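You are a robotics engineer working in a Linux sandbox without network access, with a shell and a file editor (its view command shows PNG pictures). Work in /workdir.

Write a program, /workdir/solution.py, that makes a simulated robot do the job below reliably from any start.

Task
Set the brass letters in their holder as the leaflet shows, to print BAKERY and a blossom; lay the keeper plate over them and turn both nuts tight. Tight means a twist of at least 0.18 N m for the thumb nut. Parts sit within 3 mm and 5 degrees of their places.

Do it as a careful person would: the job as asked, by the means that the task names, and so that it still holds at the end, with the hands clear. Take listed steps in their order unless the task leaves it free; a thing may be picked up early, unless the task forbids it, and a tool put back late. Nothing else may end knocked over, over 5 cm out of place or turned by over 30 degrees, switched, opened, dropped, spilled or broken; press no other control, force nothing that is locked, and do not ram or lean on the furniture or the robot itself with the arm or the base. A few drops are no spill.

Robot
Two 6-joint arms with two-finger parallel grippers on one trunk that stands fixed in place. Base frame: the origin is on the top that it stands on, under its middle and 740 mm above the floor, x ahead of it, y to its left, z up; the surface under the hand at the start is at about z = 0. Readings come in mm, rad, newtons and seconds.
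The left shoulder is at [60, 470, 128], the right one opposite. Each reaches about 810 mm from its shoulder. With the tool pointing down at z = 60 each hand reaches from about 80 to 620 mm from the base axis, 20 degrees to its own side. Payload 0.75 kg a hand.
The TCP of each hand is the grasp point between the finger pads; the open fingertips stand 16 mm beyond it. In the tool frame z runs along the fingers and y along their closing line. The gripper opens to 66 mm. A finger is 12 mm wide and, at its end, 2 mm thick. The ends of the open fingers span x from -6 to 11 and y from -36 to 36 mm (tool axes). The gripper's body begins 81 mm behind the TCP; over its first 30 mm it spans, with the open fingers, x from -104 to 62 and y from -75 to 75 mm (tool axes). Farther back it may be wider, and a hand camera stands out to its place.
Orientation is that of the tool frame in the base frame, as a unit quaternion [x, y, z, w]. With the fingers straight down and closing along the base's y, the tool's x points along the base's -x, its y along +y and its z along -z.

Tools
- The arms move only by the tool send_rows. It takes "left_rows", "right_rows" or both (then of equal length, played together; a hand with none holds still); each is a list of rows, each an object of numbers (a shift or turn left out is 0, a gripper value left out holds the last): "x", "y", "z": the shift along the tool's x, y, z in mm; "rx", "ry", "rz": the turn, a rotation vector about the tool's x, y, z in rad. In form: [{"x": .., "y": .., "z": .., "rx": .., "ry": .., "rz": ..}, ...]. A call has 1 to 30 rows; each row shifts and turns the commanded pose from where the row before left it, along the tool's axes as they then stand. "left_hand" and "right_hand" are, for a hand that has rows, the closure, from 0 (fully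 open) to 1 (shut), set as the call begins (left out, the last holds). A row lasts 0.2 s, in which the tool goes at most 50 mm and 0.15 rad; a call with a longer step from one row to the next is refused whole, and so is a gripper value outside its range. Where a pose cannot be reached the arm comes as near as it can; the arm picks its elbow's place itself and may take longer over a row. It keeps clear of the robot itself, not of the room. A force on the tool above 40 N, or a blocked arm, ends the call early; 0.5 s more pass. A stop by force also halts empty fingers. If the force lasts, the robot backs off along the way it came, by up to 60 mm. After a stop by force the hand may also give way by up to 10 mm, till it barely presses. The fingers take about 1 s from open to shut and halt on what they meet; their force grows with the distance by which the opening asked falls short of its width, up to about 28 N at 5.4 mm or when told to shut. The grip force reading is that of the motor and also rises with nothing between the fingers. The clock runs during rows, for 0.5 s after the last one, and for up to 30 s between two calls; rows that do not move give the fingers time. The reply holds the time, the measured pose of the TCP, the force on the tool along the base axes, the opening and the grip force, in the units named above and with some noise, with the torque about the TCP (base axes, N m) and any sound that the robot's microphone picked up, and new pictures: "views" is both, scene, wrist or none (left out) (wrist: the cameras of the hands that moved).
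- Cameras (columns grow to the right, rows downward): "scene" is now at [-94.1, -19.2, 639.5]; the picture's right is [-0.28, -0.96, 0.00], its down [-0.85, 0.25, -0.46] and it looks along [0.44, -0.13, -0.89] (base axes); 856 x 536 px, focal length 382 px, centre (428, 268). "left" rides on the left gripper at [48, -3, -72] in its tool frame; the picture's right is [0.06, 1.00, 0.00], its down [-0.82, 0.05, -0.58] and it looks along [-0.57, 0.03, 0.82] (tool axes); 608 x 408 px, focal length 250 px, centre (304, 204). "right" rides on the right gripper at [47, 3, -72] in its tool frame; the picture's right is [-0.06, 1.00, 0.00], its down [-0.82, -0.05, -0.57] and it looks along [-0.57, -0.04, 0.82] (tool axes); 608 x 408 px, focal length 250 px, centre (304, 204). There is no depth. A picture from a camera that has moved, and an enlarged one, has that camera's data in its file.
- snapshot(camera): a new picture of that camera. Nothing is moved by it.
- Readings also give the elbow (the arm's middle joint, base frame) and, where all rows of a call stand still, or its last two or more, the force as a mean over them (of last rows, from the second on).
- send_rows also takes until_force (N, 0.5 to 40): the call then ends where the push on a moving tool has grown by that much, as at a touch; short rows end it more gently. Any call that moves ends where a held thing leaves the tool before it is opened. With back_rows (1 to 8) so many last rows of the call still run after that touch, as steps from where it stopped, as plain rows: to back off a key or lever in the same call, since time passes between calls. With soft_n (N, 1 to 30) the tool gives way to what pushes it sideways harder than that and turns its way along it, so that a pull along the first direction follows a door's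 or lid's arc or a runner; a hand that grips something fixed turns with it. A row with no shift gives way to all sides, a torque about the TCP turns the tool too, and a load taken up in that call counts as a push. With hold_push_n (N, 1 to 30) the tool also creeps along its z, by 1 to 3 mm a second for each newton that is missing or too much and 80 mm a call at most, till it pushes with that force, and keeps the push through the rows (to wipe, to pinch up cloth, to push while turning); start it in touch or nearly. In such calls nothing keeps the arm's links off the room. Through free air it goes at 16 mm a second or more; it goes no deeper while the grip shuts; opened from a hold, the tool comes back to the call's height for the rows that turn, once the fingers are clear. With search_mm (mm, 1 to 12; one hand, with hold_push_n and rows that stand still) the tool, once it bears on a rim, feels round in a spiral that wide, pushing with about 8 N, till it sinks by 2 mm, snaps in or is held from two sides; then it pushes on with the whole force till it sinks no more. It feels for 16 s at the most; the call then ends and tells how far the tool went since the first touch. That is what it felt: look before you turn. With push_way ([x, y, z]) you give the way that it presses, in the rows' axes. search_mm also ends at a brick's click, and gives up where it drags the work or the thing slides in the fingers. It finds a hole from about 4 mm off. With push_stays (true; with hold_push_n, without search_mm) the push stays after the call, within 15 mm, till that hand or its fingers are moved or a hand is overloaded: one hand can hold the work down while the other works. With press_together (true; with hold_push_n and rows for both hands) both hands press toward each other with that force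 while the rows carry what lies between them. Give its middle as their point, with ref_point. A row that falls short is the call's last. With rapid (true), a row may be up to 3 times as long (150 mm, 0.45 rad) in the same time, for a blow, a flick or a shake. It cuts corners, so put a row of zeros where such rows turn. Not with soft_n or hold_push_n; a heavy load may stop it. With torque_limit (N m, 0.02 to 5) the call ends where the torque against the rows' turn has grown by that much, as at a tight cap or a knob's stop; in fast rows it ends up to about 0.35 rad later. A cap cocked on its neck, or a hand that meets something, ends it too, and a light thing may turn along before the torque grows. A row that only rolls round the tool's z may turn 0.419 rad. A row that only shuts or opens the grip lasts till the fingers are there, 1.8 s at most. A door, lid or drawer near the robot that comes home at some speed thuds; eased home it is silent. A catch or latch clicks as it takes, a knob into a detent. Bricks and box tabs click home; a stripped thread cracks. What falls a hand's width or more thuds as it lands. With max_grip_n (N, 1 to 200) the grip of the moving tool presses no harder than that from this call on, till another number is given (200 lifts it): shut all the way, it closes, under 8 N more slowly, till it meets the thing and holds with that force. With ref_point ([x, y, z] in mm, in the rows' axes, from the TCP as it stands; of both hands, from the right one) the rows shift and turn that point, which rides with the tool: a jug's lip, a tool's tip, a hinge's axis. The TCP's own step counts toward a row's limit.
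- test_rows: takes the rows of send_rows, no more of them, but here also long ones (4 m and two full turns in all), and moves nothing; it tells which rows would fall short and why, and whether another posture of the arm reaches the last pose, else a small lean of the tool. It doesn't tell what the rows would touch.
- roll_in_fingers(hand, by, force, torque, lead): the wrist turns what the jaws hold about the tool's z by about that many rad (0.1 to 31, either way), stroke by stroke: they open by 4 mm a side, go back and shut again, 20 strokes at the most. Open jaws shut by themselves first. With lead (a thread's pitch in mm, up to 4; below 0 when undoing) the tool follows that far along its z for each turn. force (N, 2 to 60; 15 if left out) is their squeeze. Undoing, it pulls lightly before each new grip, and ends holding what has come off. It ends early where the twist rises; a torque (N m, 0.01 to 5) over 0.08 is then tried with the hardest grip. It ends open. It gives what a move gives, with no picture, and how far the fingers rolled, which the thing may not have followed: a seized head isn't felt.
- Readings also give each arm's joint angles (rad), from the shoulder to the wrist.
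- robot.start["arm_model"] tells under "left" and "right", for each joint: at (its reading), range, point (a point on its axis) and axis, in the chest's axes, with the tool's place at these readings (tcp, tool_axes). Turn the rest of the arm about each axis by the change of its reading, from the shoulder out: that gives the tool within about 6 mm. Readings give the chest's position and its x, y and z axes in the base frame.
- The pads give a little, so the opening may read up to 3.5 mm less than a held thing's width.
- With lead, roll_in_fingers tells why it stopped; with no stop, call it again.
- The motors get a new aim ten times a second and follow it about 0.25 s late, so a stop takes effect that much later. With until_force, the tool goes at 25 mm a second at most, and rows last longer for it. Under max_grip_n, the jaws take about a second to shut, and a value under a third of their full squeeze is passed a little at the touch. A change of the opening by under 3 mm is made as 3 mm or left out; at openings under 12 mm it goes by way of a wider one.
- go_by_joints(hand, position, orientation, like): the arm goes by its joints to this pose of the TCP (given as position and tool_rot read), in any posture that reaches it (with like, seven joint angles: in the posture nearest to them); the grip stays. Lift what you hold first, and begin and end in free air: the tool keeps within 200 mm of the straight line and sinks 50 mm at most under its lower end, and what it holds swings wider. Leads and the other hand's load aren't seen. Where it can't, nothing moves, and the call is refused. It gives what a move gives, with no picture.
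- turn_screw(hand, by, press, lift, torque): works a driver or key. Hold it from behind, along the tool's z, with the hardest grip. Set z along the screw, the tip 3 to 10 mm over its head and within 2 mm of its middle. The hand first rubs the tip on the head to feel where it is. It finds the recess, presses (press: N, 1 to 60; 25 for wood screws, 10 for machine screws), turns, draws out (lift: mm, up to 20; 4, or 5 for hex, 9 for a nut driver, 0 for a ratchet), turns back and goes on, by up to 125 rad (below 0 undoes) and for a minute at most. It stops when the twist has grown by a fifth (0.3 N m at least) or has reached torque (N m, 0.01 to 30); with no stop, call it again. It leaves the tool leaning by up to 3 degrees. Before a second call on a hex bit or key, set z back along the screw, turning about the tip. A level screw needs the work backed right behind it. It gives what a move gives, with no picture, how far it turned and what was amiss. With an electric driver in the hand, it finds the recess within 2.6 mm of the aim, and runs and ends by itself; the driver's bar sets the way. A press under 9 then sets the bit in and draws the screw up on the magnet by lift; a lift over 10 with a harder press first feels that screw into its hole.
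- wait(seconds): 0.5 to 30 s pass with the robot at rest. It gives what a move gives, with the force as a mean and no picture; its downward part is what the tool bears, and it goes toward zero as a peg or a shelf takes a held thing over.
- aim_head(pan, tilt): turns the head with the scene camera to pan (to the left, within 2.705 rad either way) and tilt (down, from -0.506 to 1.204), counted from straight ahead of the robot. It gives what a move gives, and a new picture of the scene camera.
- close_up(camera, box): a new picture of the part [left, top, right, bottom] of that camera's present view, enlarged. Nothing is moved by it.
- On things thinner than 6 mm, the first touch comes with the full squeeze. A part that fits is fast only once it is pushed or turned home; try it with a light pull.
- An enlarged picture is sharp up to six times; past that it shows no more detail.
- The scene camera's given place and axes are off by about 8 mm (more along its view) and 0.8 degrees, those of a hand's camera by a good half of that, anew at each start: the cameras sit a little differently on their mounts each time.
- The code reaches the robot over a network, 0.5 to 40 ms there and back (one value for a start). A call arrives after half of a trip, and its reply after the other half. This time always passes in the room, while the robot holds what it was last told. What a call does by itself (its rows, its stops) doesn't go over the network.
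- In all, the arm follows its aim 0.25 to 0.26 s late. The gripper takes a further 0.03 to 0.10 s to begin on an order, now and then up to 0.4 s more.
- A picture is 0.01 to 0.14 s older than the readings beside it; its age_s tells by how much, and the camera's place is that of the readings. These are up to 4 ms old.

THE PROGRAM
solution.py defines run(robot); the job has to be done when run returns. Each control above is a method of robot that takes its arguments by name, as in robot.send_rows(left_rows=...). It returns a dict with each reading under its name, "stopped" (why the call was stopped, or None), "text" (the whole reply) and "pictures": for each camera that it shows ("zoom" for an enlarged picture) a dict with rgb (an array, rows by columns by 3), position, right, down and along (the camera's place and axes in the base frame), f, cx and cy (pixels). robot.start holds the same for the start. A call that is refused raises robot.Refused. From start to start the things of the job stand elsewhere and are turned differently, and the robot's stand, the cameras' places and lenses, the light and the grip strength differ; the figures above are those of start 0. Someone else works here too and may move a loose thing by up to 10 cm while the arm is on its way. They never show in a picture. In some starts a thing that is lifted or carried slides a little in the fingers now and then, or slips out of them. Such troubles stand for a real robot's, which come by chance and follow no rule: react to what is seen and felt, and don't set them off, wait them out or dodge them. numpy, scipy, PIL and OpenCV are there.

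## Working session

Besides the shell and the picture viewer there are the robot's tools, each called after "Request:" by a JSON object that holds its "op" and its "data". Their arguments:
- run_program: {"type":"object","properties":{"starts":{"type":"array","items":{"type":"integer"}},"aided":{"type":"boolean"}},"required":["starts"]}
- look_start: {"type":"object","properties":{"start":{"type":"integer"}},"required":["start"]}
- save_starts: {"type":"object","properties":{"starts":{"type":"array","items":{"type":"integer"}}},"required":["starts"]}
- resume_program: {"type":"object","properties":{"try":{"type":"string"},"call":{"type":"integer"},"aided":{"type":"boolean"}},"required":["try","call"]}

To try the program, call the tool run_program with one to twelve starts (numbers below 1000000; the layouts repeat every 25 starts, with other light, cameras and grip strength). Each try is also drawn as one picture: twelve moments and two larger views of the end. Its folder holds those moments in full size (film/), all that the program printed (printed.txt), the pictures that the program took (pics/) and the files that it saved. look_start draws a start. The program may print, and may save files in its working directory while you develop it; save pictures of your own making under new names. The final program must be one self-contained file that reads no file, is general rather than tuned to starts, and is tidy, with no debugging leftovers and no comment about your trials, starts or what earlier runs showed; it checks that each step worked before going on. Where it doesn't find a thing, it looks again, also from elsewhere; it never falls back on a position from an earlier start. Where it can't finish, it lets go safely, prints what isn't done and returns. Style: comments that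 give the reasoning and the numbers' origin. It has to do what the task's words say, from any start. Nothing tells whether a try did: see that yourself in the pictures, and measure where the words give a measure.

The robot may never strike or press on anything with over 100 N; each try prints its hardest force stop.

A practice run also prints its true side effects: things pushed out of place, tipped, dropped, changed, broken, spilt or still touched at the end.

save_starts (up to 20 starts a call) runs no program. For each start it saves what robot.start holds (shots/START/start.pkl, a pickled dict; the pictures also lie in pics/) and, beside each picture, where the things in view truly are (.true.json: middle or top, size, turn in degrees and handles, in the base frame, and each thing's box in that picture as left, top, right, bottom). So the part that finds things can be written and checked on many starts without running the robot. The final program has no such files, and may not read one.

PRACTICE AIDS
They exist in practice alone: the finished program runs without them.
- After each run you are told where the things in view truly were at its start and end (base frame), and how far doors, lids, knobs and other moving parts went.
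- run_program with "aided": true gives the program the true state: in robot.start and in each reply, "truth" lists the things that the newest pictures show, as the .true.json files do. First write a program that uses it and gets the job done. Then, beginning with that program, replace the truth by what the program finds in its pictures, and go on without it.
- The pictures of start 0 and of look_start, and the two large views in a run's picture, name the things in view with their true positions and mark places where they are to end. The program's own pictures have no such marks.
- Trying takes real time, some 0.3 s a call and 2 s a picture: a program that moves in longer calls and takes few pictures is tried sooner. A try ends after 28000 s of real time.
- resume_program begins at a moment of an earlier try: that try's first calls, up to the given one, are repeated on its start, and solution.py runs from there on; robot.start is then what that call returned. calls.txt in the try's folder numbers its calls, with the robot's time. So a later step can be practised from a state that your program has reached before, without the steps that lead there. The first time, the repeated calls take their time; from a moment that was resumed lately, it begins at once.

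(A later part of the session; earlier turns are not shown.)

```bash
cd /workdir && sed -n 420,860p solution.py
```

```text
          for name, (width, text) in GLYPHS.items()}
BLOCKS["blossom"] = make_block("blossom", 20.2, [oval(1.69, 1.69, RELIEF)] + [
    carry(turn(z=k * np.pi / 3) @ shift(5.47), oval(3.04, 2.04, RELIEF)) for k in range(6)])
BLOCKS["blossom"].period = 180
HOLDER, KEEPER, LUMP = make_holder(), make_keeper(), make_lump()
KEEPER_OUTLINE = KEEPER.edges.copy()    # for the head camera, which sees it flat black
KEEPER.edges[:, 2] = ANY                # seen from a hand, at a slant, it may mirror something bright
# Its long edges fit the holder's as well; this outline gives the short ones more weight.
KEEPER_ENDS = KEEPER.edges[(np.abs(KEEPER.edges[:, 1, 0]) < 0.99) | (np.arange(len(KEEPER.edges)) % 4 == 0)]
NUT, SET_NUT = make_nut(GREY_ON_TABLE), make_nut(BRIGHT)  # on the table, and on the black keeper
STUD_TIP = np.r_[edge(oval(2.05, 2.05, STUD_TOP), ANY, 0.3), edge(oval(3, 3, STUD_TOP - 0.95), ANY, 0.3)]

# The leaflet sets the type mirrored: seen from the robot the glyphs stand
# upright and run from B on the right (the holder's +x) to the blossom on the left.
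LINE = [BLOCKS[name] for name in ("B", "A", "K", "E", "R", "Y", "blossom")]


# ---------------------------------------------------------------------------
# The survey with the head camera
# ---------------------------------------------------------------------------

class Trouble(Exception):
    """A check failed: let go safely, look at the table again and carry on."""


class Shortfall(Trouble):
    """A pose was out of the arm's reach."""


class Link:
    """The robot, with its newest readings."""

    def __init__(self, robot):
        self.robot, self.readings = robot, dict(robot.start)

    def call(self, name, **arguments):
        reply = getattr(self.robot, name)(**arguments)
        self.readings.update(reply)
        return reply

    def close_up(self, camera, whole, point, zoom):
        """An enlarged view round a point; whole is that camera's plain view."""
        full = np.array([whole.width, whole.height])
        corner = np.clip(whole.project(point) - full / zoom / 2, 0, full - full / zoom)
        box = [float(v) for v in (*corner, *(corner + full / zoom))]
        return View(self.call("close_up", camera=camera, box=box)["pictures"]["zoom"], whole.T)


class Thing:
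    """Something loose: its part (None if unknown), its pose, and where its blob showed."""

    def __init__(self, part, T, blob):
        self.part, self.T, self.blob = part, T, blob


# The robot's own base plates and mast foot, by which the camera's mounting is corrected.
RIM = np.array([(-55, 415.5, 0), (-28, 415.5, 0), (18, 369.4, 0), (104, 369.4, 0), (166, 432.8, 0), (166, 520, 0)])
PLATES = np.r_[edge(RIM[::-1], DARK, 3, closed=False), edge(RIM * (1, -1, 1), DARK, 3, closed=False)]
MAST_FOOT = edge(oval(50, 50, 41, 32)[np.arange(-10, 11)], GREY_ON_TABLE, 3, closed=False)
LEAFLET_FOOT = edge([(210, 0, 0), (-210, 0, 0)], BRIGHT, 3, closed=False)
HEAD_POSES = [(-0.05, 1.2), (0.6, 1.2), (-0.7, 1.2), (0.0, 0.9)]  # the first shows the whole table
ACROSS = turn(z=-np.pi / 2)             # x to the robot's right, y ahead
LEVEL = [10, 10, 1e-3, 1e-5, 1e-5, 0.1]  # spread of a fit for what lies flat at a known height


def fan(half_angle, step):
    return np.radians(np.arange(-half_angle, half_angle + step / 2, step))


def slot(seated, part):
    """Where the next block belongs in the holder: hard against its neighbour."""
    end = seated[-1][1][0, 3] - seated[-1][0].half[0] if seated else POCKET[0]
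    return shift(end - part.half[0], 0, -DEPTH)


class Scene:
    def __init__(self, link):
        self.link = link
        self.view = self.correction = self.holder = self.leaflet = self.rest = self.keeper = self.cover = None
        self.loose, self.seated, self.nuts, self.covered = [], [], {}, False
        self.clutter = None             # blobs that were unknown from the start, such as a table leg
        self.firsts, self.earlier = {}, None  # the first picture of each state of the work, and of the present one

    def look(self, pan, tilt):
        self.view = View(self.link.call("aim_head", pan=pan, tilt=tilt)["pictures"]["scene"])
        if self.correction is None:
            self.correction = self.calibrate(self.view)
        self.view.T = self.view.T @ self.correction

    def survey(self):
        for head in HEAD_POSES:
            self.look(*head)
            if self.find_holder() and self.find_keeper():
                self.inspect_holder()
                self.earlier = self.firsts.setdefault((len(self.seated), self.covered, len(self.nuts)), self.view.log)
                return self.find_loose()
        raise Trouble("the holder or its keeper is not in sight")

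    @staticmethod
    def calibrate(view):
        # The plates are 740 mm apart, so an error in the camera's height has to be searched for too.
        guesses = [search(view, PLATES, shift(z=z), 35, 0.4, fan(3, 0.5))[0] for z in range(-50, 51, 10)]
        # Fitted in the camera's own axes, in which its mounting errors are given.
        edges, spread = placed(inv(view.T), np.r_[PLATES, MAST_FOOT]), [8, 8, 12, 0.015, 0.015, 0.015]
        T, quality = best_fit(view, edges, [T @ view.T for T in guesses], spread, 6, prior=view.T)
        if quality < 0.6:
            raise Trouble("the robot's base is not in sight")
        return inv(T) @ view.T

    def zoom(self, T, zoom):
        return self.link.close_up("scene", self.view, T[:3, 3], zoom)

    def seen_at(self, T, z):
        """Where the thing is that shows at T, if its height is z."""
        return pose(self.view.at_height(self.view.project(T[:3, 3]), z), T[:3, :3])

    def find_holder(self):
        if self.holder is None:
            middle = shift(250, -60) @ ACROSS
            self.leaflet = search(self.view, LEAFLET_FOOT, middle @ shift(y=150), (260, 150), 0.4, fan(35, 1))[0]
            holder, score = search(self.view, HOLDER.mark, raised(middle, HOLDER_TOP), (260, 220), 0.4, fan(88, 2))
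            self.holder = holder if score > 0.6 else None
        return self.holder is not None

    def find_keeper(self):
        # If it fell and leans, it shows narrower or wider. The search stops short of the leaflet's pictures of it.
        marks = [placed(np.diag([1, width, 1, 1]), KEEPER.mark) for width in (1, 0.8, 0.6, 1.12)]
        start = shift(215, -60, REST_TOP) @ ACROSS
        T, score = best([search(self.view, mark, start, (330, 170), 0.4, fan(88, 2)) for mark in marks])
        if score < 0.4:
            return False
        view = self.zoom(T, 1600 / self.view.f)
        T = search(view, KEEPER.mark, T, 12, 1.2, fan(3, 0.5))[0]
        # It lies on the table, its rest, the holder or the blocks. Its length in the picture tells which.
        heights = 0, REST_TOP, HOLDER_TOP, HOLDER_TOP - DEPTH + RELIEF
        self.keeper = best_fit(view, KEEPER_OUTLINE, [self.seen_at(T, z) for z in heights], LEVEL, 1.5)[0]
        if self.rest is None:
            self.rest = self.keeper
        return True

    def place_keeper(self, T):
        """T tells how the keeper leans, but a hand saw it, which is some millimetres and degrees off."""
        view = self.zoom(T, 1600 / self.view.f)
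        found = search(view, KEEPER.mark, T, 14, 1.2, fan(8, 0.5))[0]
        self.keeper = fit(view, KEEPER_OUTLINE, self.seen_at(found, T[2, 3]), [10, 10, 2, 1e-5, 1e-5, 0.1], 1.5)[0]

    def inspect_holder(self):
        """Which blocks are set, and whether keeper and nuts are on."""
        view = self.zoom(self.holder, 1600 / self.view.f)  # takes in some 350 mm
        self.holder = fit(view, HOLDER.mark, self.holder, LEVEL, 3)[0]
        self.covered = False
        if abs(carry(inv(self.holder), self.keeper[:3, 3])[1]) > 45 or apart(self.keeper, self.holder) > 200:
            self.holder = fit(view, HOLDER.edges, self.holder, LEVEL, 0.7)[0]
        else:
            # A keeper that rides on the blocks would show 5 mm too far ahead.
            keeper = fit(view, KEEPER_OUTLINE, self.seen_at(self.keeper, HOLDER_TOP), LEVEL, 3)[0]
            if norm(carry(keeper, KEEPER.body) - carry(self.holder, KEEPER.body), axis=1).max() < 3:
                self.keeper, self.cover, self.covered = keeper, inv(self.holder) @ keeper, True
            elif len(self.seated) == len(LINE):
                self.nuts = {}
                return                  # it hides the row
        self.seated = []
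        for part in LINE:
            T, score = search(view, part.mark, self.holder @ slot(self.seated, part), (6, 4), 2, fan(4, 2))
            T = inv(self.holder) @ fit(view, part.mark, T, LEVEL, 0.5)[0]
            # The camera looks in at a slant, so a block that stands proud shows too far ahead.
            if score < 0.65 or abs(T[1, 3]) > 1.6:
                break
            self.seated.append((part, T))
        self.nuts = {}
        for x in (STUD, -STUD) if self.covered else ():
            # Slide the outline up the stud to the height at which it fits best.
            T, score = best(search(view, SET_NUT.mark, self.holder @ shift(x, 0, z), 1.5, 2, [0])
                            for z in range(4, 16, 2))
            if score > 0.55:
                self.nuts[x] = fit(view, SET_NUT.mark, T, [0.05, 0.05, 5, 1e-5, 1e-5, 1e-5], 0.7,
                                   prior=self.holder @ shift(x, 0, THICK))[0]

    def blobs(self, mask):
        """Places where the mask holds something of a block's size."""
        plane, half, scale = shift(185, -60, 10), (300, 480), 0.5
        mask = self.view.flat(mask.astype(np.float32), plane, half, scale)
        spot = cv2.GaussianBlur(mask, (0, 0), 6 * scale) - cv2.GaussianBlur(mask, (0, 0), 18 * scale)
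        peaks = np.argwhere((spot == cv2.dilate(spot, np.ones((13, 13)))) & (spot > 0.38))
        return [shift(*(plane[:2, 3] + peak[::-1] / scale - half)) for peak in peaks]

    def off_table(self):
        """Mask of what hasn't the table's hue."""
        hue = cv2.GaussianBlur(self.view.log[..., [0, 2]] - self.view.log[..., [1]], (0, 0), 0.8)
        table = np.median(self.view.flat(hue, shift(180), (180, 330), 0.2).reshape(-1, 2), 0)
        return norm(hue - table, axis=2) > 0.2

    def table_blobs(self):
        known = [carry(self.holder, np.r_[oblong(*HOLDER.half, -HOLDER_TOP), oblong(*HOLDER.half, -10)]),
                 carry(self.keeper, KEEPER.body), carry(self.rest, oblong(75, 28, -5))]
        return self.blobs(self.off_table() & (self.view.cover(known) == 0))

    def fresh_blobs(self):
        """What has turned up since this step began. The grain changes the log by some 0.03."""
        change = np.abs(cv2.GaussianBlur(self.view.log - self.earlier, (0, 0), 0.8)).max(2)
        return self.blobs(self.off_table() & (change > 0.12))

    def find_loose(self):
        before, self.loose = self.loose, []
        for blob in self.table_blobs():
            same = [thing for thing in before if apart(thing.blob, blob) < 5]
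            self.loose.append(same[0] if same else Thing(*self.identify(blob), blob))
        if self.clutter is None:
            self.clutter = [thing.blob for thing in self.loose if thing.part is None]

    def identify(self, blob):
        view = self.zoom(blob @ shift(z=10), 6)
        T, score = search(view, NUT.mark, blob, 14, 2, [0])
        if score > 0.5:
            return NUT, fit(view, NUT.edges, T, LEVEL, 0.7)[0]
        found = [(*search(view, part.mark, blob, 14, 2, fan(177, 6)), part) for part in BLOCKS.values()]
        # Weighted by length, or F would fit on every E and P on every R.
        T, score, part = max(found, key=lambda f: f[1] * np.sqrt(len(f[2].mark)))
        # The blossom looks the same every 60 degrees; its block doesn't.
        spins = fan(60, 60) if part is BLOCKS["blossom"] else [0]
        T, quality = best_fit(view, part.edges, [T @ turn(z=a) for a in spins], LEVEL, 0.7)
        return (part, T) if score > 0.7 and quality > 0.6 else (None, blob)

    def identify_tipped(self, blob, block):
        view = self.zoom(blob @ shift(z=10), 6)
        guesses = [blob @ shift(x, y) @ turn(z=a) for x in (-4, 0, 4) for y in (-4, 0, 4) for a in fan(170, 20)]
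        spread = [4, 4, 1e-3, 1e-5, 1e-5, 0.2]
        T, quality, part = best((*best_fit(view, part.edges, guesses, spread, 2), part) for part in block.lying)
        return (part, T) if quality > 0.6 else (None, blob)

    def ground(self, blob):
        """Where the thing is that makes this blob: on the keeper, the holder or the table."""
        for top in (self.keeper @ shift(z=THICK), self.holder):
            T = raised(self.seen_at(raised(blob, 10), top[2, 3] + 10), -10)
            if (np.abs(carry(inv(top), T[:3, 3]))[:2] < (PLATE[0], 30)).all():
                return T
        return blob

    def find_fallen(self, wanted):
        """It may lie tipped over or on something. If no outline fits, it is the nearest unknown thing."""
        def besides(blobs, others):
            return [blob for blob in blobs if all(apart(blob, other) > 12 for other in others)]

        blobs = [thing.blob for thing in self.loose if thing.part is None]
        blobs += besides(self.fresh_blobs(), [thing.blob for thing in self.loose])
        lump = None
        for blob in sorted(besides(blobs, self.clutter), key=lambda blob: apart(blob, self.holder)):
            part, T = self.identify(self.ground(blob))
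            if part is None and wanted.lying:
                part, T = self.identify_tipped(T, wanted)
            if part is wanted or part in wanted.lying:
                return Thing(part, T, blob)
            # A nut on its stud may be in its thread, and must not be pulled at.
            if part is None and besides([T], [self.holder @ shift(x) for x in (STUD, -STUD)]):
                lump = lump or Thing(LUMP, T, blob)
        return lump

    def seek(self, wanted):
        """Look again from other sides."""
        for head in HEAD_POSES[1:]:
            self.look(*head)
            for blob in self.table_blobs():
                part, T = self.identify(blob)
                if part is wanted:
                    return Thing(part, T, blob)
        return None

    def find(self, part, count=1):
        """One of so many like parts that should be loose. One that fell comes first: it may be in the way."""
        found = [thing for thing in self.loose if thing.part is part]
        stray = self.find_fallen(part) if len(found) < count else None
        if not found and (stray is None or stray.part is LUMP):
            stray = self.seek(part) or stray
        if not found and stray is None:
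            raise Trouble(f"the {part.name} is not in sight")
        return stray or min(found, key=lambda thing: thing.T[1, 3])

    def obstacles(self, keeper=True):
        """Boxes (pose of the middle, half sides) with the room to be left round each."""
        boxes = [(shift(z=350), (0, 0, 350), 33 + 6), (shift(), (0, 0, 0), 66)]  # the mast and its foot
        boxes += [(shift(*shoulder[:2], 60), (0, 0, 60), 85) for shoulder in SHOULDERS.values()]
        # The leaflet is 420 x 282 and leans back by 20 degrees.
        boxes.append((self.leaflet @ turn(x=-0.35) @ shift(0, 20, 141), (210, 20, 141), 15))
        boxes.append((self.holder @ shift(z=-15), (*HOLDER.half, 8), 3))
        boxes.append((self.holder @ shift(z=-10), (PLATE[0], 26, 10), 2))
        boxes += [(self.holder @ shift(x), (13, 13, STUD_TOP + NUT_TOP), 2) for x in (STUD, -STUD)]
        boxes += [(self.holder @ T, (*part.half, part.top), 2) for part, T in self.seated]
        # The rest: two bars, joined by a low strip.
        boxes += [(self.rest @ shift(x, 0, -7), (7, 28, 7), 3) for x in (68, -68)]
        boxes.append((self.rest @ shift(z=-11.5), (68, 10, 2.5), 2))
        if keeper:
            boxes.append((self.keeper, (*PLATE, THICK), 3))
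        for thing in self.loose:
            part = thing.part or LUMP
            boxes.append((thing.T, (*part.half, part.top), 2))
        return boxes


# ---------------------------------------------------------------------------
# The arms
# ---------------------------------------------------------------------------

# Links, as in robot.start["arm_model"].
SHOULDERS = {"left": np.array([60, 470, 128.2]), "right": np.array([60, -470, 128.2])}
UPPER_ARM, FOREARM, HAND = np.array([60.0, 0.0, 300.0]), 300.0, 199.7
STRETCH = 585.0                         # from shoulder to wrist, with the elbow still a little bent
OPEN, TIP = 66.0, 16.0                  # the widest opening; fingertips beyond the TCP
PAD = 4.3                               # the pads' middle along the tool's x
DOWN = turn(x=np.pi)                    # the tool upright, its x along a part's x
CRUISE = 90.0                           # TCP height at which a load clears all on the table

# A finger as its camera sees it, measured from its pad: outline, and a body round it.
FINGER_OUTLINE = np.array([(13.2, 15, -9.5), (8.9, 0.4, 16.3), (-0.2, -0.4, 14.3), (-11.2, 3, -8)])
FINGER = np.array([(x, y, z) for xs, ys, z in (((-0.5, 9), (0, 2), 16), ((-12, 13.2), (0, 15), -9),
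                                               ((-25, 20), (4, 40), -45)) for x in xs for y in ys])
# The gripper's body from above: rail, camera and the overhang behind.
BODY_OUTLINE = [(25, 75), (57, 20), (57, -20), (25, -75), (-25, -75), (-104, -12), (-104, 12), (-25, 75)]
GRIPPER = np.concatenate([edge([(x, y, z) for x, y in BODY_OUTLINE], ANY, 12)[:, 0] for z in (-78, -115)])


def forward(side, q):
    upper, fore = turn(z=q[0]) @ turn(y=q[1]), turn(z=q[0]) @ turn(y=q[1] + q[2])
    wrist = SHOULDERS[side] + carry(upper, UPPER_ARM) + FOREARM * fore[:3, 2]
    return shift(*wrist) @ fore @ turn(z=q[3]) @ turn(y=q[4]) @ turn(z=q[5]) @ shift(z=HAND)


def backward(side, T):
    """The six joint angles for a tool pose, elbow up."""
    wrist = T[:3, 3] - HAND * T[:3, 2] - SHOULDERS[side]
    d, a, b = norm(wrist), norm(UPPER_ARM), FOREARM
    line, waist = np.arccos(wrist[2] / d), np.arctan2(wrist[1], wrist[0])
    upper = line - np.arccos(min(1, (a * a + d * d - b * b) / (2 * a * d))) - np.arctan2(UPPER_ARM[0], UPPER_ARM[2])
    fore = line + np.arccos(min(1, (b * b + d * d - a * a) / (2 * b * d)))
    M = (turn(z=waist) @ turn(y=fore)).T @ T
    return np.array([waist, upper, fore - upper, np.arctan2(M[1, 2], M[0, 2]),
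                     np.arccos(M[2, 2]), np.arctan2(M[2, 1], -M[2, 0])])


def leeway(side, T):
    """How far (mm, a rad counting as 60) the arm is from its full stretch and its joints' limits."""
    q = backward(side, T)
    stretch = norm(T[:3, 3] - HAND * T[:3, 2] - SHOULDERS[side])
    return min(STRETCH - stretch, 60 * min(3.0 - q[2], 1.2 - abs(q[3]), q[4] - 0.35, 2.1 - q[4], 2.9 - abs(q[5])))


def fingers(opening):
    one = FINGER + (0, opening / 2, 0)
    return one, one * (1, -1, 1)


def room(points, boxes):
    """The least distance from the points to the boxes, beyond what each wants left free."""
    return min(norm(np.maximum(np.abs(carry(inv(T), points)) - half, 0), axis=1).min() - free
               for T, half, free in boxes)


class Arm:
    def __init__(self, link, side):
        self.link, self.side = link, side
        self.aim = self.reading()       # the commanded pose
        self.lead = np.zeros(6)         # of the aim over the reading, since the last settle()
        self.leads = []                 # the same for each settle() at this place
        self.errors = []                # where the survey put parts, and how far off the hand found them
        self.bias = np.eye(3)           # from the tool's attitude as read to the true one
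        self.eye = View(link.call("snapshot", camera=side)["pictures"][side])
        self.mount = inv(self.aim) @ self.eye.T
        self.load = self.grip = None    # the part in the hand, and its pose in the tool's axes
        self.source = None              # the tool's pose when it took it
        self.shut = self.calibrated = False

    def reading(self):
        position, quaternion = (self.link.readings[self.side + name] for name in ("_position", "_tool_rot"))
        return pose(position, Rotation.from_quat(quaternion).as_matrix())

    @property
    def tool(self):
        T = self.reading()
        return pose(T[:3, 3], self.bias @ T[:3, :3])

    @property
    def held(self):
        return self.tool @ self.grip

    @property
    def opening(self):
        return self.link.readings[self.side + "_gripper_width"]

    @property
    def lift(self):
        """The force with which the hand pulls upward."""
        return -self.link.readings[self.side + "_ft_force"][2]

    @property
    def elbow(self):
        """The elbow's angle; the arm is straight at 0.2."""
        return self.link.readings[self.side + "_joint angles"][3]

    @property
    def wrist(self):
        """The last joint's roll, clockwise. The left arm's readings are mirrored."""
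        return self.link.readings[self.side + "_joint angles"][6] * (1 if self.side == "right" else -1)

    def expected(self, T):
        """Where this hand will find what the survey puts at T: as far off as it last was there, else as usual."""
        errors = [error for place, error in self.errors if apart(place, T) < 10][-1:]
        return shift(*np.median(errors or [error for _, error in self.errors] or [(0, 0, 0)], 0)) @ T

    def aim_for(self, T):
        return pose(T[:3, 3] + self.lead[:3], turn(*self.lead[3:])[:3, :3] @ self.bias.T @ T[:3, :3])

    def rows(self, aims, stride, sweep=0.14):
        rows, last = [], self.aim
        for aim in aims:
            n = int(max(norm((aim - last)[:3, 3]) / stride, norm(rotvec(inv(last) @ aim)) / sweep)) + 1
            for k in range(n):
                step = inv(blend(last, aim, k / n)) @ blend(last, aim, (k + 1) / n)
                rows.append(dict(zip(("x", "y", "z", "rx", "ry", "rz"), map(float, (*step[:3, 3], *rotvec(step))))))
            last = aim
        return rows

    def send(self, rows, **options):
        """Play the rows; True if the torque limit ended them. Any other early end is trouble."""
        for k in range(0, len(rows), 30):
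            reply = self.link.call("send_rows", **{self.side + "_rows": rows[k:k + 30]}, **options)
            if reply["stopped"]:
                self.aim = self.reading()
                if "torque grew" in reply["stopped"]:
                    return True
                if "left the tool" in reply["stopped"]:
                    self.load = None
                raise Trouble(f"the {self.side} arm {reply['stopped'].split(';')[0]}")
            if "out of reach" in reply["text"]:
                self.aim = self.reading()
                raise Shortfall(f"the {self.side} arm can't reach there")
        return False

    def command(self, aims, stride, **options):
        self.send(self.rows(aims, stride), **options)
        self.aim = aims[-1]

    def move(self, path, stride=30):
```

View /workdir/runs/075_start1029/film.png

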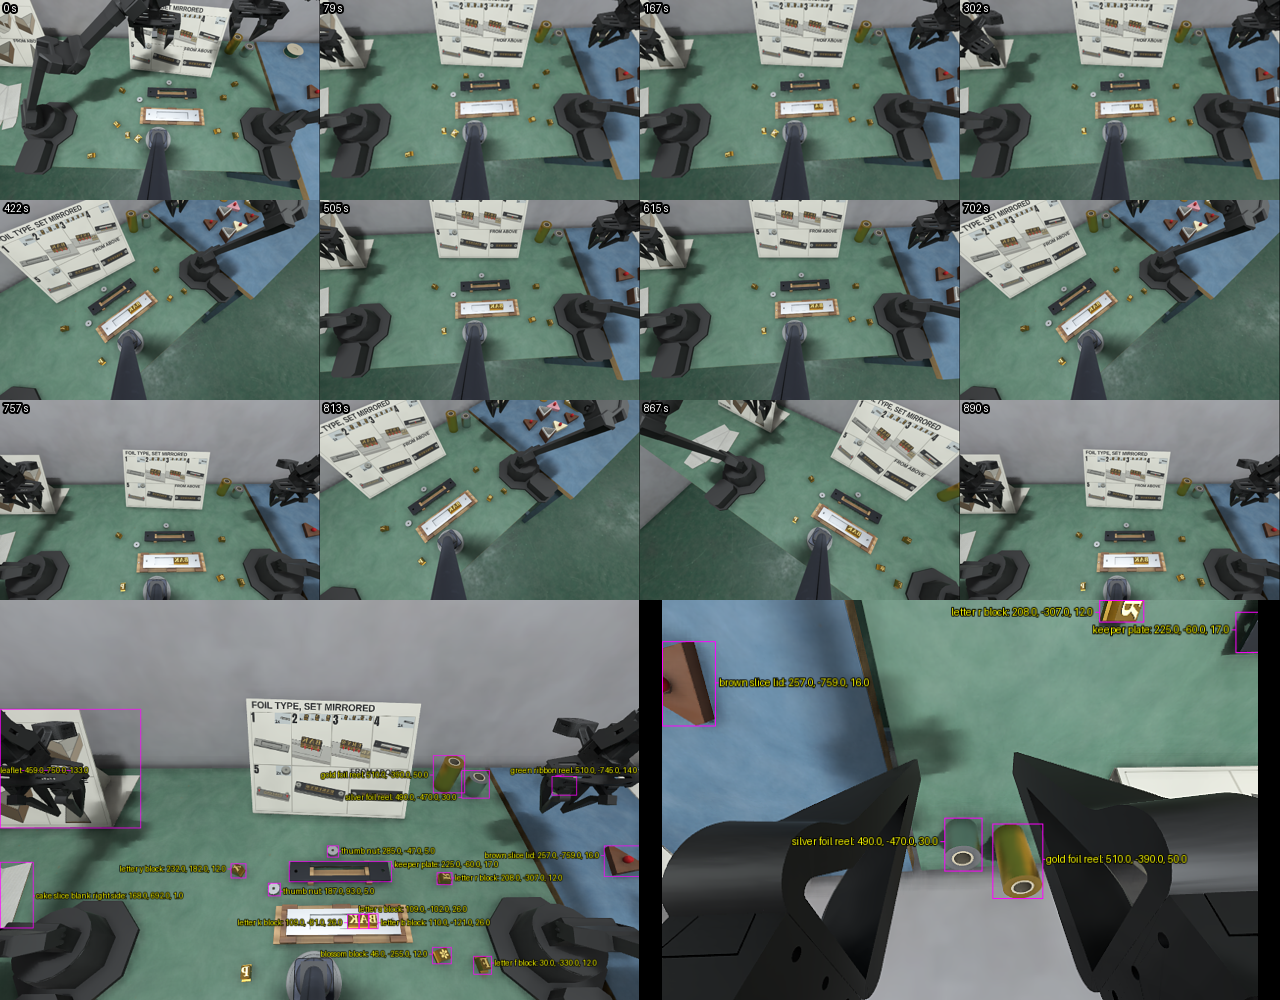

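```bash
cd /workdir && sed -n 860,1240p solution.py
```

```text
    def move(self, path, stride=30):
        self.command([self.aim_for(T) for T in path], stride)

    def outward(self, near, far):
        """The shift that brings the tool between these distances from its shoulder."""
        out = self.tool[:2, 3] - SHOULDERS[self.side][:2]
        return out * (np.clip(norm(out), near, far) / norm(out) - 1)

    def aloft(self, T):
        """T for a hand that hovers. The robot lets it come within 110 mm of the shoulder's axis at the
        table, but only 125 mm higher up; so there it keeps back, the way that runs along its pads."""
        along, out = np.cross(T[:3, 1], UP), T[:2, 3] - SHOULDERS[self.side][:2]
        return shift(*along * np.sign(along[:2] @ out) * np.clip(155 - norm(out), 0, 14)) @ T

    def bend(self):
        """The arm may start at full stretch. Drawn in from there, its elbow can run the wrong way into
        its stop; but it shares in a turn of the tool about the wrist, and that starts it the right way."""
        def tip(angle, pull):
            wrist = carry(self.aim, (0, 0, -HAND))
            out = (wrist - SHOULDERS[self.side]) / norm(wrist - SHOULDERS[self.side])
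            about = shift(*wrist) @ turn(*angle * np.cross(UP, out)) @ shift(*-wrist)
            self.command([shift(*-pull * out) @ about @ self.aim], 48)

        if self.elbow < 0.15:
            with contextlib.suppress(Shortfall):
                tip(-0.135, -30)        # out of reach, so that it ends straight
        if self.elbow < 0.45:
            tip(0.135, 12)
        if self.elbow < 0.45:
            raise Trouble(f"the {self.side} elbow doesn't bend")

    def fly(self, path, stride=30):
        """Move through free air. If that falls short, ease the joints so that the next move can begin."""
        try:
            self.move(path, stride)
        except Shortfall:
            self.roll(np.clip(self.wrist, -2.3, 2.3) - self.wrist, 0.3)
            T = self.tool
            easy = shift(*T[:2, 3] + self.outward(220, 480), max(T[2, 3], CRUISE))
            self.move([easy @ turn(z=heading(T @ DOWN)) @ DOWN], 15)
            raise

    def rise(self, by):
        """Straight up; but beside the shoulder, which is wider higher up, a little outward too."""
        self.fly([shift(*np.clip(self.outward(170, np.inf), -12, 12), by) @ self.tool], 15)

    def draw_up(self, by):
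        """Lift off something narrow. Shoulder, elbow and wrist reverse, so each is first given twice
        its friction; else they start one by one and swing the tool 5 mm toward the shoulder."""
        start = forward(self.side, backward(self.side, self.aim) + (0, -0.02, -0.022, 0, 0.017, 0))
        self.command([start, raised(start, by)], 6)

    def settle(self, T):
        """Come to T so that it repeats to half a millimetre. Friction leaves each joint
        up to 0.011 rad short of its aim, so all six back off and come in from one side."""
        if self.leads:
            self.lead = np.mean(self.leads[-4:], 0)
        aim = self.aim_for(T)
        q = backward(self.side, aim)
        back = backward(self.side, raised(aim, 18)) - q
        # The waist swings away from the mast, and the forearm's roll undoes most of that.
        away = np.sign(np.cross(aim[:3, 3] - SHOULDERS[self.side], aim[:3, 3])[2])
        back[[0, 1, 3, 5]] = 0.018 * away, min(back[1], -0.032), -0.035 * away, 0.04
        self.command([forward(self.side, q + back * s) for s in (1, 1, 0.6, 0.3, 0.1, 0, 0)], 20)
        now = self.reading()
        self.lead = np.r_[(self.aim - now)[:3, 3], rotvec(self.aim @ inv(now))]
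        self.leads.append(self.lead)

    def set_opening(self, opening):
        self.shut = opening == 0
        self.command([self.aim] * 6, 1, **{self.side + "_hand": float(np.clip(1 - opening / OPEN, 0, 1))})

    def roll(self, angle, step, torque=None, about=0.0):
        """Turn clockwise about the tool's z, or a parallel at x = about; True if this torque (N m) ended it."""
        n = int(abs(angle) / step) + 1
        options = {"torque_limit": torque} if torque else {}
        options.update({"ref_point": [about, 0.0, 0.0]} if about else {})
        stopped = self.send([{"rz": float(angle / n)}] * n, **options)
        if not stopped:
            self.aim = self.aim @ shift(about) @ turn(z=angle) @ shift(-about)
        return stopped

    def look(self, point, zoom):
        self.eye.T = self.tool @ self.mount
        return self.link.close_up(self.side, self.eye, point, zoom)

    def hidden(self, view, load=True):
        """Mask of what the fingers and their load hide."""
        bodies = [carry(self.tool, finger) for finger in fingers(self.opening)]
        if load and self.load is not None:
            bodies += [carry(self.held, body) for body in self.load.solids]
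        return view.cover(bodies)

    def level(self, T, facing=None):
        """T is truly level and, if given, has this heading: the rest is the error of the tool's reading."""
        fix = turn(z=0 if facing is None else wrap(facing - heading(T))) @ turn(*np.cross(T[:3, 2], UP))
        self.bias = fix[:3, :3] @ self.bias
        tcp = shift(*self.tool[:3, 3])
        return tcp @ fix @ inv(tcp) @ T

    def calibrate(self):
        """The camera sits some 3 mm off its given place, and 6 mm along its view: find it from the open fingers."""
        self.set_opening(OPEN)
        view = self.look(carry(self.tool, (4, 0, 10)), 2.1)
        one = FINGER_OUTLINE + (0, self.opening / 2, 0)
        edges = np.concatenate([edge(line, DARK, step, (0, 0, 0), closed=False)
                                for k, step in enumerate((1, 0.4, 1))
                                for line in (one[k:k + 2][::-1], one[k:k + 2] * (1, -1, 1))])
        # Fitted in the camera's own axes, from guesses that cover three times its usual error.
        edges, spread = placed(inv(self.mount), edges), [4, 4, 8, 0.008, 0.008, 0.008]
        offsets = itertools.product(range(-9, 10, 3), range(-9, 10, 3), range(-20, 21, 5))
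        T, quality = best_fit(view, edges, [view.T @ shift(*at) for at in offsets], spread, 1.5, prior=view.T)
        if quality > 0.6:
            self.mount, self.calibrated = self.mount @ inv(T) @ view.T, True

    def route(self, goal, leaflet):
        """The way to the goal: up, out into the open, round the mast, in and down."""
        def clear(T):
            p = T[:3, 3].copy()
            p[2] = max(p[2], CRUISE)
            # The gripper sweeps 106 mm as it turns; the leaflet's face is 55 mm back at its height.
            x, y, _ = carry(inv(leaflet), p)
            p -= leaflet[:3, 1] * np.clip(min(y + 80, 340 - abs(x)), 0, None)
            for _ in range(10):
                for centre, radius in ((SHOULDERS[self.side][:2], 210), (np.zeros(2), 165)):
                    p[:2] = centre + (p[:2] - centre) * max(1, radius / norm(p[:2] - centre))
                wrist = p - HAND * T[:3, 2] - SHOULDERS[self.side]
                p[:2] -= wrist[:2] * max(0, 1 - np.sqrt((STRETCH - 10) ** 2 - wrist[2] ** 2) / norm(wrist[:2]))
            return pose(p, T[:3, :3])

        def facing(T):
            return turn(z=np.arctan2(*(T[:2, 3] - SHOULDERS[self.side][:2])[::-1]))

        start = self.tool
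        a, b = clear(start), clear(goal)
        # The wrist can't roll through its stop, where the tool's x faces away from the shoulder.
        rolls = [np.pi - wrist + wrap(heading(T @ DOWN) - heading(facing(T)) + wrist - np.pi)
                 for T, wrist in ((a, self.wrist), (b, backward(self.side, goal)[5]))]
        leans = [turn(z=-heading(T @ DOWN)) @ pose(R=T[:3, :3]) for T in (a, b)]
        middle = []
        for s in np.linspace(0, 1, 2 + int(max(apart(a, b) / 40, abs(rolls[1] - rolls[0]) / 0.14))):
            at = shift(*(a + (b - a) * s)[:3, 3])
            middle.append(clear(at @ facing(at) @ turn(z=rolls[0] + (rolls[1] - rolls[0]) * s) @ blend(*leans, s)))
        up, down = (self.aloft(raised(T, max(CRUISE - T[2, 3], 0))) for T in (start, goal))
        return [up, *middle, down, goal]

    def reaches(self, goal, leaflet, play):
        """Ask the robot, which guards its own body, about the way there and play mm round its last part."""
        over = self.aloft(raised(goal, max(60 - goal[2, 3], 0)))
        path = self.route(over, leaflet)
        path = path[1:-3:len(path) // 16 + 1] + path[-3:]
        path += [shift(x * play, y * play, -play / 2) @ T @ turn(z=(x + y) * play / 140)
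                 for T in (over, goal) for x, y in ((1, 0), (0, 1), (-1, 0), (0, -1))]
        rows = self.rows([self.aim_for(T) for T in path], 4000, np.pi)
        return "fall short" not in self.link.call("test_rows", **{self.side + "_rows": rows})["text"]


# ---------------------------------------------------------------------------
# The job
# ---------------------------------------------------------------------------

SPARE = 7.0                             # gap at each finger as it comes down or lets go
EMPTY = 7.0                             # an opening under this holds none of the parts
TILTED = [8, 8, 8, 0.05, 0.05, 0.05]    # spread of a fit in a hand's picture
LEAN, LOW_LEAN = 0.75, 0.65             # then the gripper's body nearly touches the table: at a block, at a nut
TIGHT = 0.18                            # N m, as the task asks
FIRST_TURN = 1.2                        # a third of it already takes a nut into its thread
PITCH = 1.0                             # of the M6 thread


def grasp(part, spin=0, lean=0.0, middle=None):
    """The tool's pose in a part's axes, spun by some degrees and leaning about the closing line."""
    height = part.tips + 4 * abs(np.sin(lean))
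    # A nut that is spun has to lie near the axis that the wrist rolls about.
    middle = middle or (1.5 if part.round and lean == 0 else PAD)
    return shift(z=height) @ turn(z=np.radians(spin)) @ turn(y=lean) @ DOWN @ shift(-middle, 0, -TIP)


def righting(part, hold):
    """How to put down a part that is held so. A tipped block is turned back as far as the hand can
    lean, if that brings it within 0.4 rad of its next stable attitude, into which it then sinks."""
    angle = min(part.tipped, (LOW_LEAN if part in NUT.lying else LEAN) + np.arctan2(-hold[0, 2], -hold[2, 2]))
    useful = part.tipped and abs(hold[1, 1]) > 0.99 and angle > part.tipped - 0.4
    return part.resting(turn(y=-angle)) if useful else None


def span(part, hold):
    """The part's width between the fingers."""
    if part is KEEPER and abs(hold[1, 3]) > RAIL / 2:
        return PLATE[1] - WINDOW[1]
    return 2 * (part.grip[1] if part.round else np.abs(hold[:2, 1]) @ part.grip)


def room_for(arm, T, opening, boxes):
    """The room (mm) that arm and hand have to spare at the tool pose T; below 0 there is none."""
    reach = min(leeway(arm.side, T), leeway(arm.side, raised(T, CRUISE - T[2, 3])))
    if reach < 0:
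        return reach - 100
    tips = [f[:4] + (f[4:8] - f[:4]) * s for f in fingers(opening) for s in (0, 0.3, 0.6, 1)]
    body, tips = carry(T, GRIPPER), carry(T, np.concatenate(tips))
    return min(reach, body[:, 2].min() - 4, room(np.r_[body, tips], boxes)) if tips[:, 2].min() > 0 else -100


def room_to_take(arm, part, T, hold, boxes):
    return room_for(arm, T @ hold, span(part, hold) + 2 * SPARE, boxes)


class Job:
    def __init__(self, robot):
        self.link = Link(robot)
        self.left, self.right = Arm(self.link, "left"), Arm(self.link, "right")
        self.scene = Scene(self.link)
        self.tight = set()
        self.misses = collections.Counter()  # vain tries to take a thing: "all", and by the way of taking it
        self.variant = 0                # 1 or 2 after a failed step: then the hand looks from elsewhere

    # ----- getting about

    def travel(self, arm, goal):
        leaflet = shift(400) @ ACROSS if self.scene.leaflet is None else self.scene.leaflet
        arm.bend()
        arm.fly(arm.route(goal, leaflet))
        arm.leads = []

    def park(self, arm, inward=0):
        """Out to the side, where the hand hides nothing from the head camera."""
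        y = SHOULDERS[arm.side][1]
        goal = shift(270, y - np.sign(y) * inward, 220) @ turn(z=np.pi) @ DOWN
        if apart(arm.tool, goal) > 20:
            self.travel(arm, goal)

    def prepare(self, arm):
        """Calibrate the hand's camera; if the fingers don't show well, over another background."""
        for inward in (0, 60, 120, 180):
            if not arm.calibrated:
                self.park(arm, inward)
                arm.calibrate()
        self.park(arm)
        if not arm.calibrated:
            raise Trouble(f"the {arm.side} camera doesn't make out its fingers")
        # The robot tests a way with the fingers as they stand, so they stand about as they will at a part.
        if not 35 < arm.opening < 46:
            arm.set_opening(41)

    # ----- taking and putting down

    def sight(self, arm, part, T, first):
        """The part's pose near T, as the hand's camera sees it."""
        if part is LUMP:
            return arm.expected(T) if first else T
        view = arm.look(carry(T, (0, 0, part.top)), 1.0 if part is KEEPER else 2.5)
        lean = tilt(T)                  # of a keeper that fell
        if first and (part.round or part.tipped):
            # There is no glyph to search for, and polished faces may show light or dark.
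            guesses = [T @ shift(x, y) for x in range(-16, 17, 4) for y in range(-16, 17, 4)]
            T = best_fit(view, part.edges, guesses, part.spread, 2, arm.hidden(view))[0]
        elif first:
            T = search(view, part.mark, T, 18, 1.5, fan(9, 1.5))[0]
        T, quality = fit(view, part.edges, T, part.spread, 1.5, arm.hidden(view))
        if quality < 0.5 or abs(tilt(T) - lean) > 0.15:
            raise Trouble(f"the {part.name} is not where it was")
        return T if lean > 0.01 else arm.level(T)

    def reach(self, arm, part, T, hold):
        """Bring the open fingers down beside the part; returns its pose as the hand sees it."""
        above = part.top + 5 - carry(hold, (0, 0, TIP))[2]
        lookout = arm.aloft(T @ raised(hold, above + 20 + 10 * self.variant))
        self.travel(arm, raised(lookout, 5))
        arm.set_opening(span(part, hold) + 2 * SPARE)
        arm.settle(lookout)
        surveyed, T = T, self.sight(arm, part, T, True)
        arm.errors.append((surveyed, (T - surveyed)[:3, 3]))
        # Two pictures have to agree, or someone is just moving it.
        for _ in range(6):
            arm.settle(arm.aloft(T @ raised(hold, above)))
            before, T = T, self.sight(arm, part, T, False)
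            if apart(before, T) < 2.5 and apart(arm.tool, arm.aloft(T @ raised(hold, above))) < 1.5:
                break
        else:
            raise Trouble(f"the hand doesn't come to rest over the {part.name}")
        arm.move([T @ hold], 8)
        short = (arm.tool - T @ hold)[2, 3]
        if 1.5 < short < 5:             # so little is the joints' friction
            arm.command([raised(arm.aim, -short)], 4)
        if (arm.tool - T @ hold)[2, 3] > 3:
            raise Trouble(f"the fingers didn't get down beside the {part.name}")
        return T

    def pick(self, arm, part, T, hold):
        T = self.reach(arm, part, T, hold)
        arm.set_opening(0)
        # A block that is taken askew either stays so or turns square to the pads.
        skew = 0 if part.round else (heading(hold @ DOWN) + np.pi / 4) % (np.pi / 2) - np.pi / 4
        miss, skew = min((abs(span(part, turn(z=-a) @ hold) - 1.2 - arm.opening), a) for a in (0, skew))
        if miss > part.play:
            raise Trouble(f"the fingers missed the {part.name}")
        T = T @ turn(z=skew)
        arm.load, arm.grip, arm.source = part, inv(arm.tool) @ T, arm.tool
        arm.grip[1, 3] = inv(hold)[1, 3]  # the fingers centre it
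        arm.rise(55)
        self.check_grip(arm)

    def check_grip(self, arm, view=None, down=False):
        """Measure anew how the load sits in the fingers: it may have slid."""
        part = arm.load
        if arm.opening < EMPTY:
            arm.load = None
            raise Trouble(f"the {part.name} slipped out of the fingers")
        if part is LUMP:
            return
        if part is KEEPER:
            view = arm.look(carry(arm.tool, (-40, 0, TIP)), 2.0)  # only its far end tells its place lengthwise
        view = view or arm.look(carry(arm.tool, (4, 0, 10)), 2.5)
        # Of a block in the holder only the top shows, and it can only have been pushed up.
        edges, spread = (part.mark, [0.05, 0.3, 4, 1e-4, 1e-4, 0.01]) if down else (part.edges, part.spread)
        before, hidden = arm.held, arm.hidden(view, False)
        T, quality = fit(view, edges, before, spread, 1.5, hidden)
        if quality < 0.6 and not down:
            slid = [before @ shift(x, 0, z) @ turn(y=a) for x in (-4, 0, 4) for z in (0, -4) for a in fan(8, 8)]
            T, quality = best_fit(view, edges, slid, spread, 1.5, hidden)
        if quality < 0.45:
            raise Trouble(f"the {part.name} sits badly in the fingers")
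        arm.grip = inv(arm.tool) @ T

    def let_go(self, arm):
        arm.set_opening(arm.opening + 2 * SPARE)
        arm.load = None
        arm.rise(45)

    def put_down(self, arm, T):
        """Set the load down at T; with None, where it was taken from."""
        goal = arm.source if T is None else arm.expected(T) @ inv(arm.grip)
        self.travel(arm, arm.aloft(raised(goal, 40)))
        arm.settle(arm.aloft(raised(goal, 14)))
        # The table's height is known only to some millimetres: go down till the hand stays behind.
        for depth in range(-8, 15, 3):
            arm.move([raised(goal, -depth)], 8)
            if arm.tool[2, 3] > goal[2, 3] - depth + 3:
                break
        self.let_go(arm)

    def spot_for(self, uses, boxes):
        """A clear place on the table that suits all these uses: (arm, part, its attitude there, hold)."""
        def spare(S):
            least = 25
            for arm, part, attitude, hold in uses:
                if least > 0:
                    least = min(least, room_to_take(arm, part, S @ attitude, hold, boxes))
            return least

        spots = [shift(x, y) for x in range(60, 380, 15) for y in range(-375, 120, 15)]
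        spots = [S @ turn(z=k * np.pi / 2) for S in spots if room(carry(S, oval(20, 20, 5)), boxes) > 3
                 for k in range(-1, 3)]
        spots.sort(key=lambda S: apart(S, shift(200, -100)) / 100 - spare(S))
        return next((S for S in spots[:12] if spare(S) > 2 and all(
            arm.reaches(S @ attitude @ hold, self.scene.leaflet, 6) for arm, _, attitude, hold in uses)), None)

    def free_spot(self, arm, part, hold, boxes):
        """A pose in which this hand can put the part down and the right hand can take it well."""
        if part is KEEPER:
            spots = [self.scene.rest @ turn(z=a) for a in (0, np.pi)]
            return next((S for S in spots if arm.reaches(S @ hold, self.scene.leaflet, 6)), None)
        attitude = righting(part, hold)
        then = grasp(part, lean=LEAN if part.tipped and attitude is None else 0)
        attitude = shift() if attitude is None else attitude
        spot = self.spot_for([(arm, part, attitude, hold), (self.right, part, shift(), then)], boxes)
        return None if spot is None else spot @ attitude

    def ways(self, thing, boxes):
        """The ways of taking a thing that leave room, the plainest first."""
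        part, found = thing.part, []
        # Leaning, the hand gets in beside a shoulder or the mast.
        leans = np.arange(-3, 4) * LEAN / 3
        for arm, spin, lean, at in itertools.product((self.right, self.left), part.spins, leans, part.handles):
            own = spin % part.period    # the rest of the spin leaves the part as it is
            T, hold = thing.T @ turn(z=np.radians(spin - own)), nudge(at) @ grasp(part, own, lean)
            spare = room_to_take(arm, part, T, hold, boxes)
            if spare < -1.5:
                continue
            # Only the upright right hand, square to the thing, can go on to set it.
            direct = arm is self.right and part is not LUMP and not any((lean, own, *at[:2], at[3], part.tipped))
```

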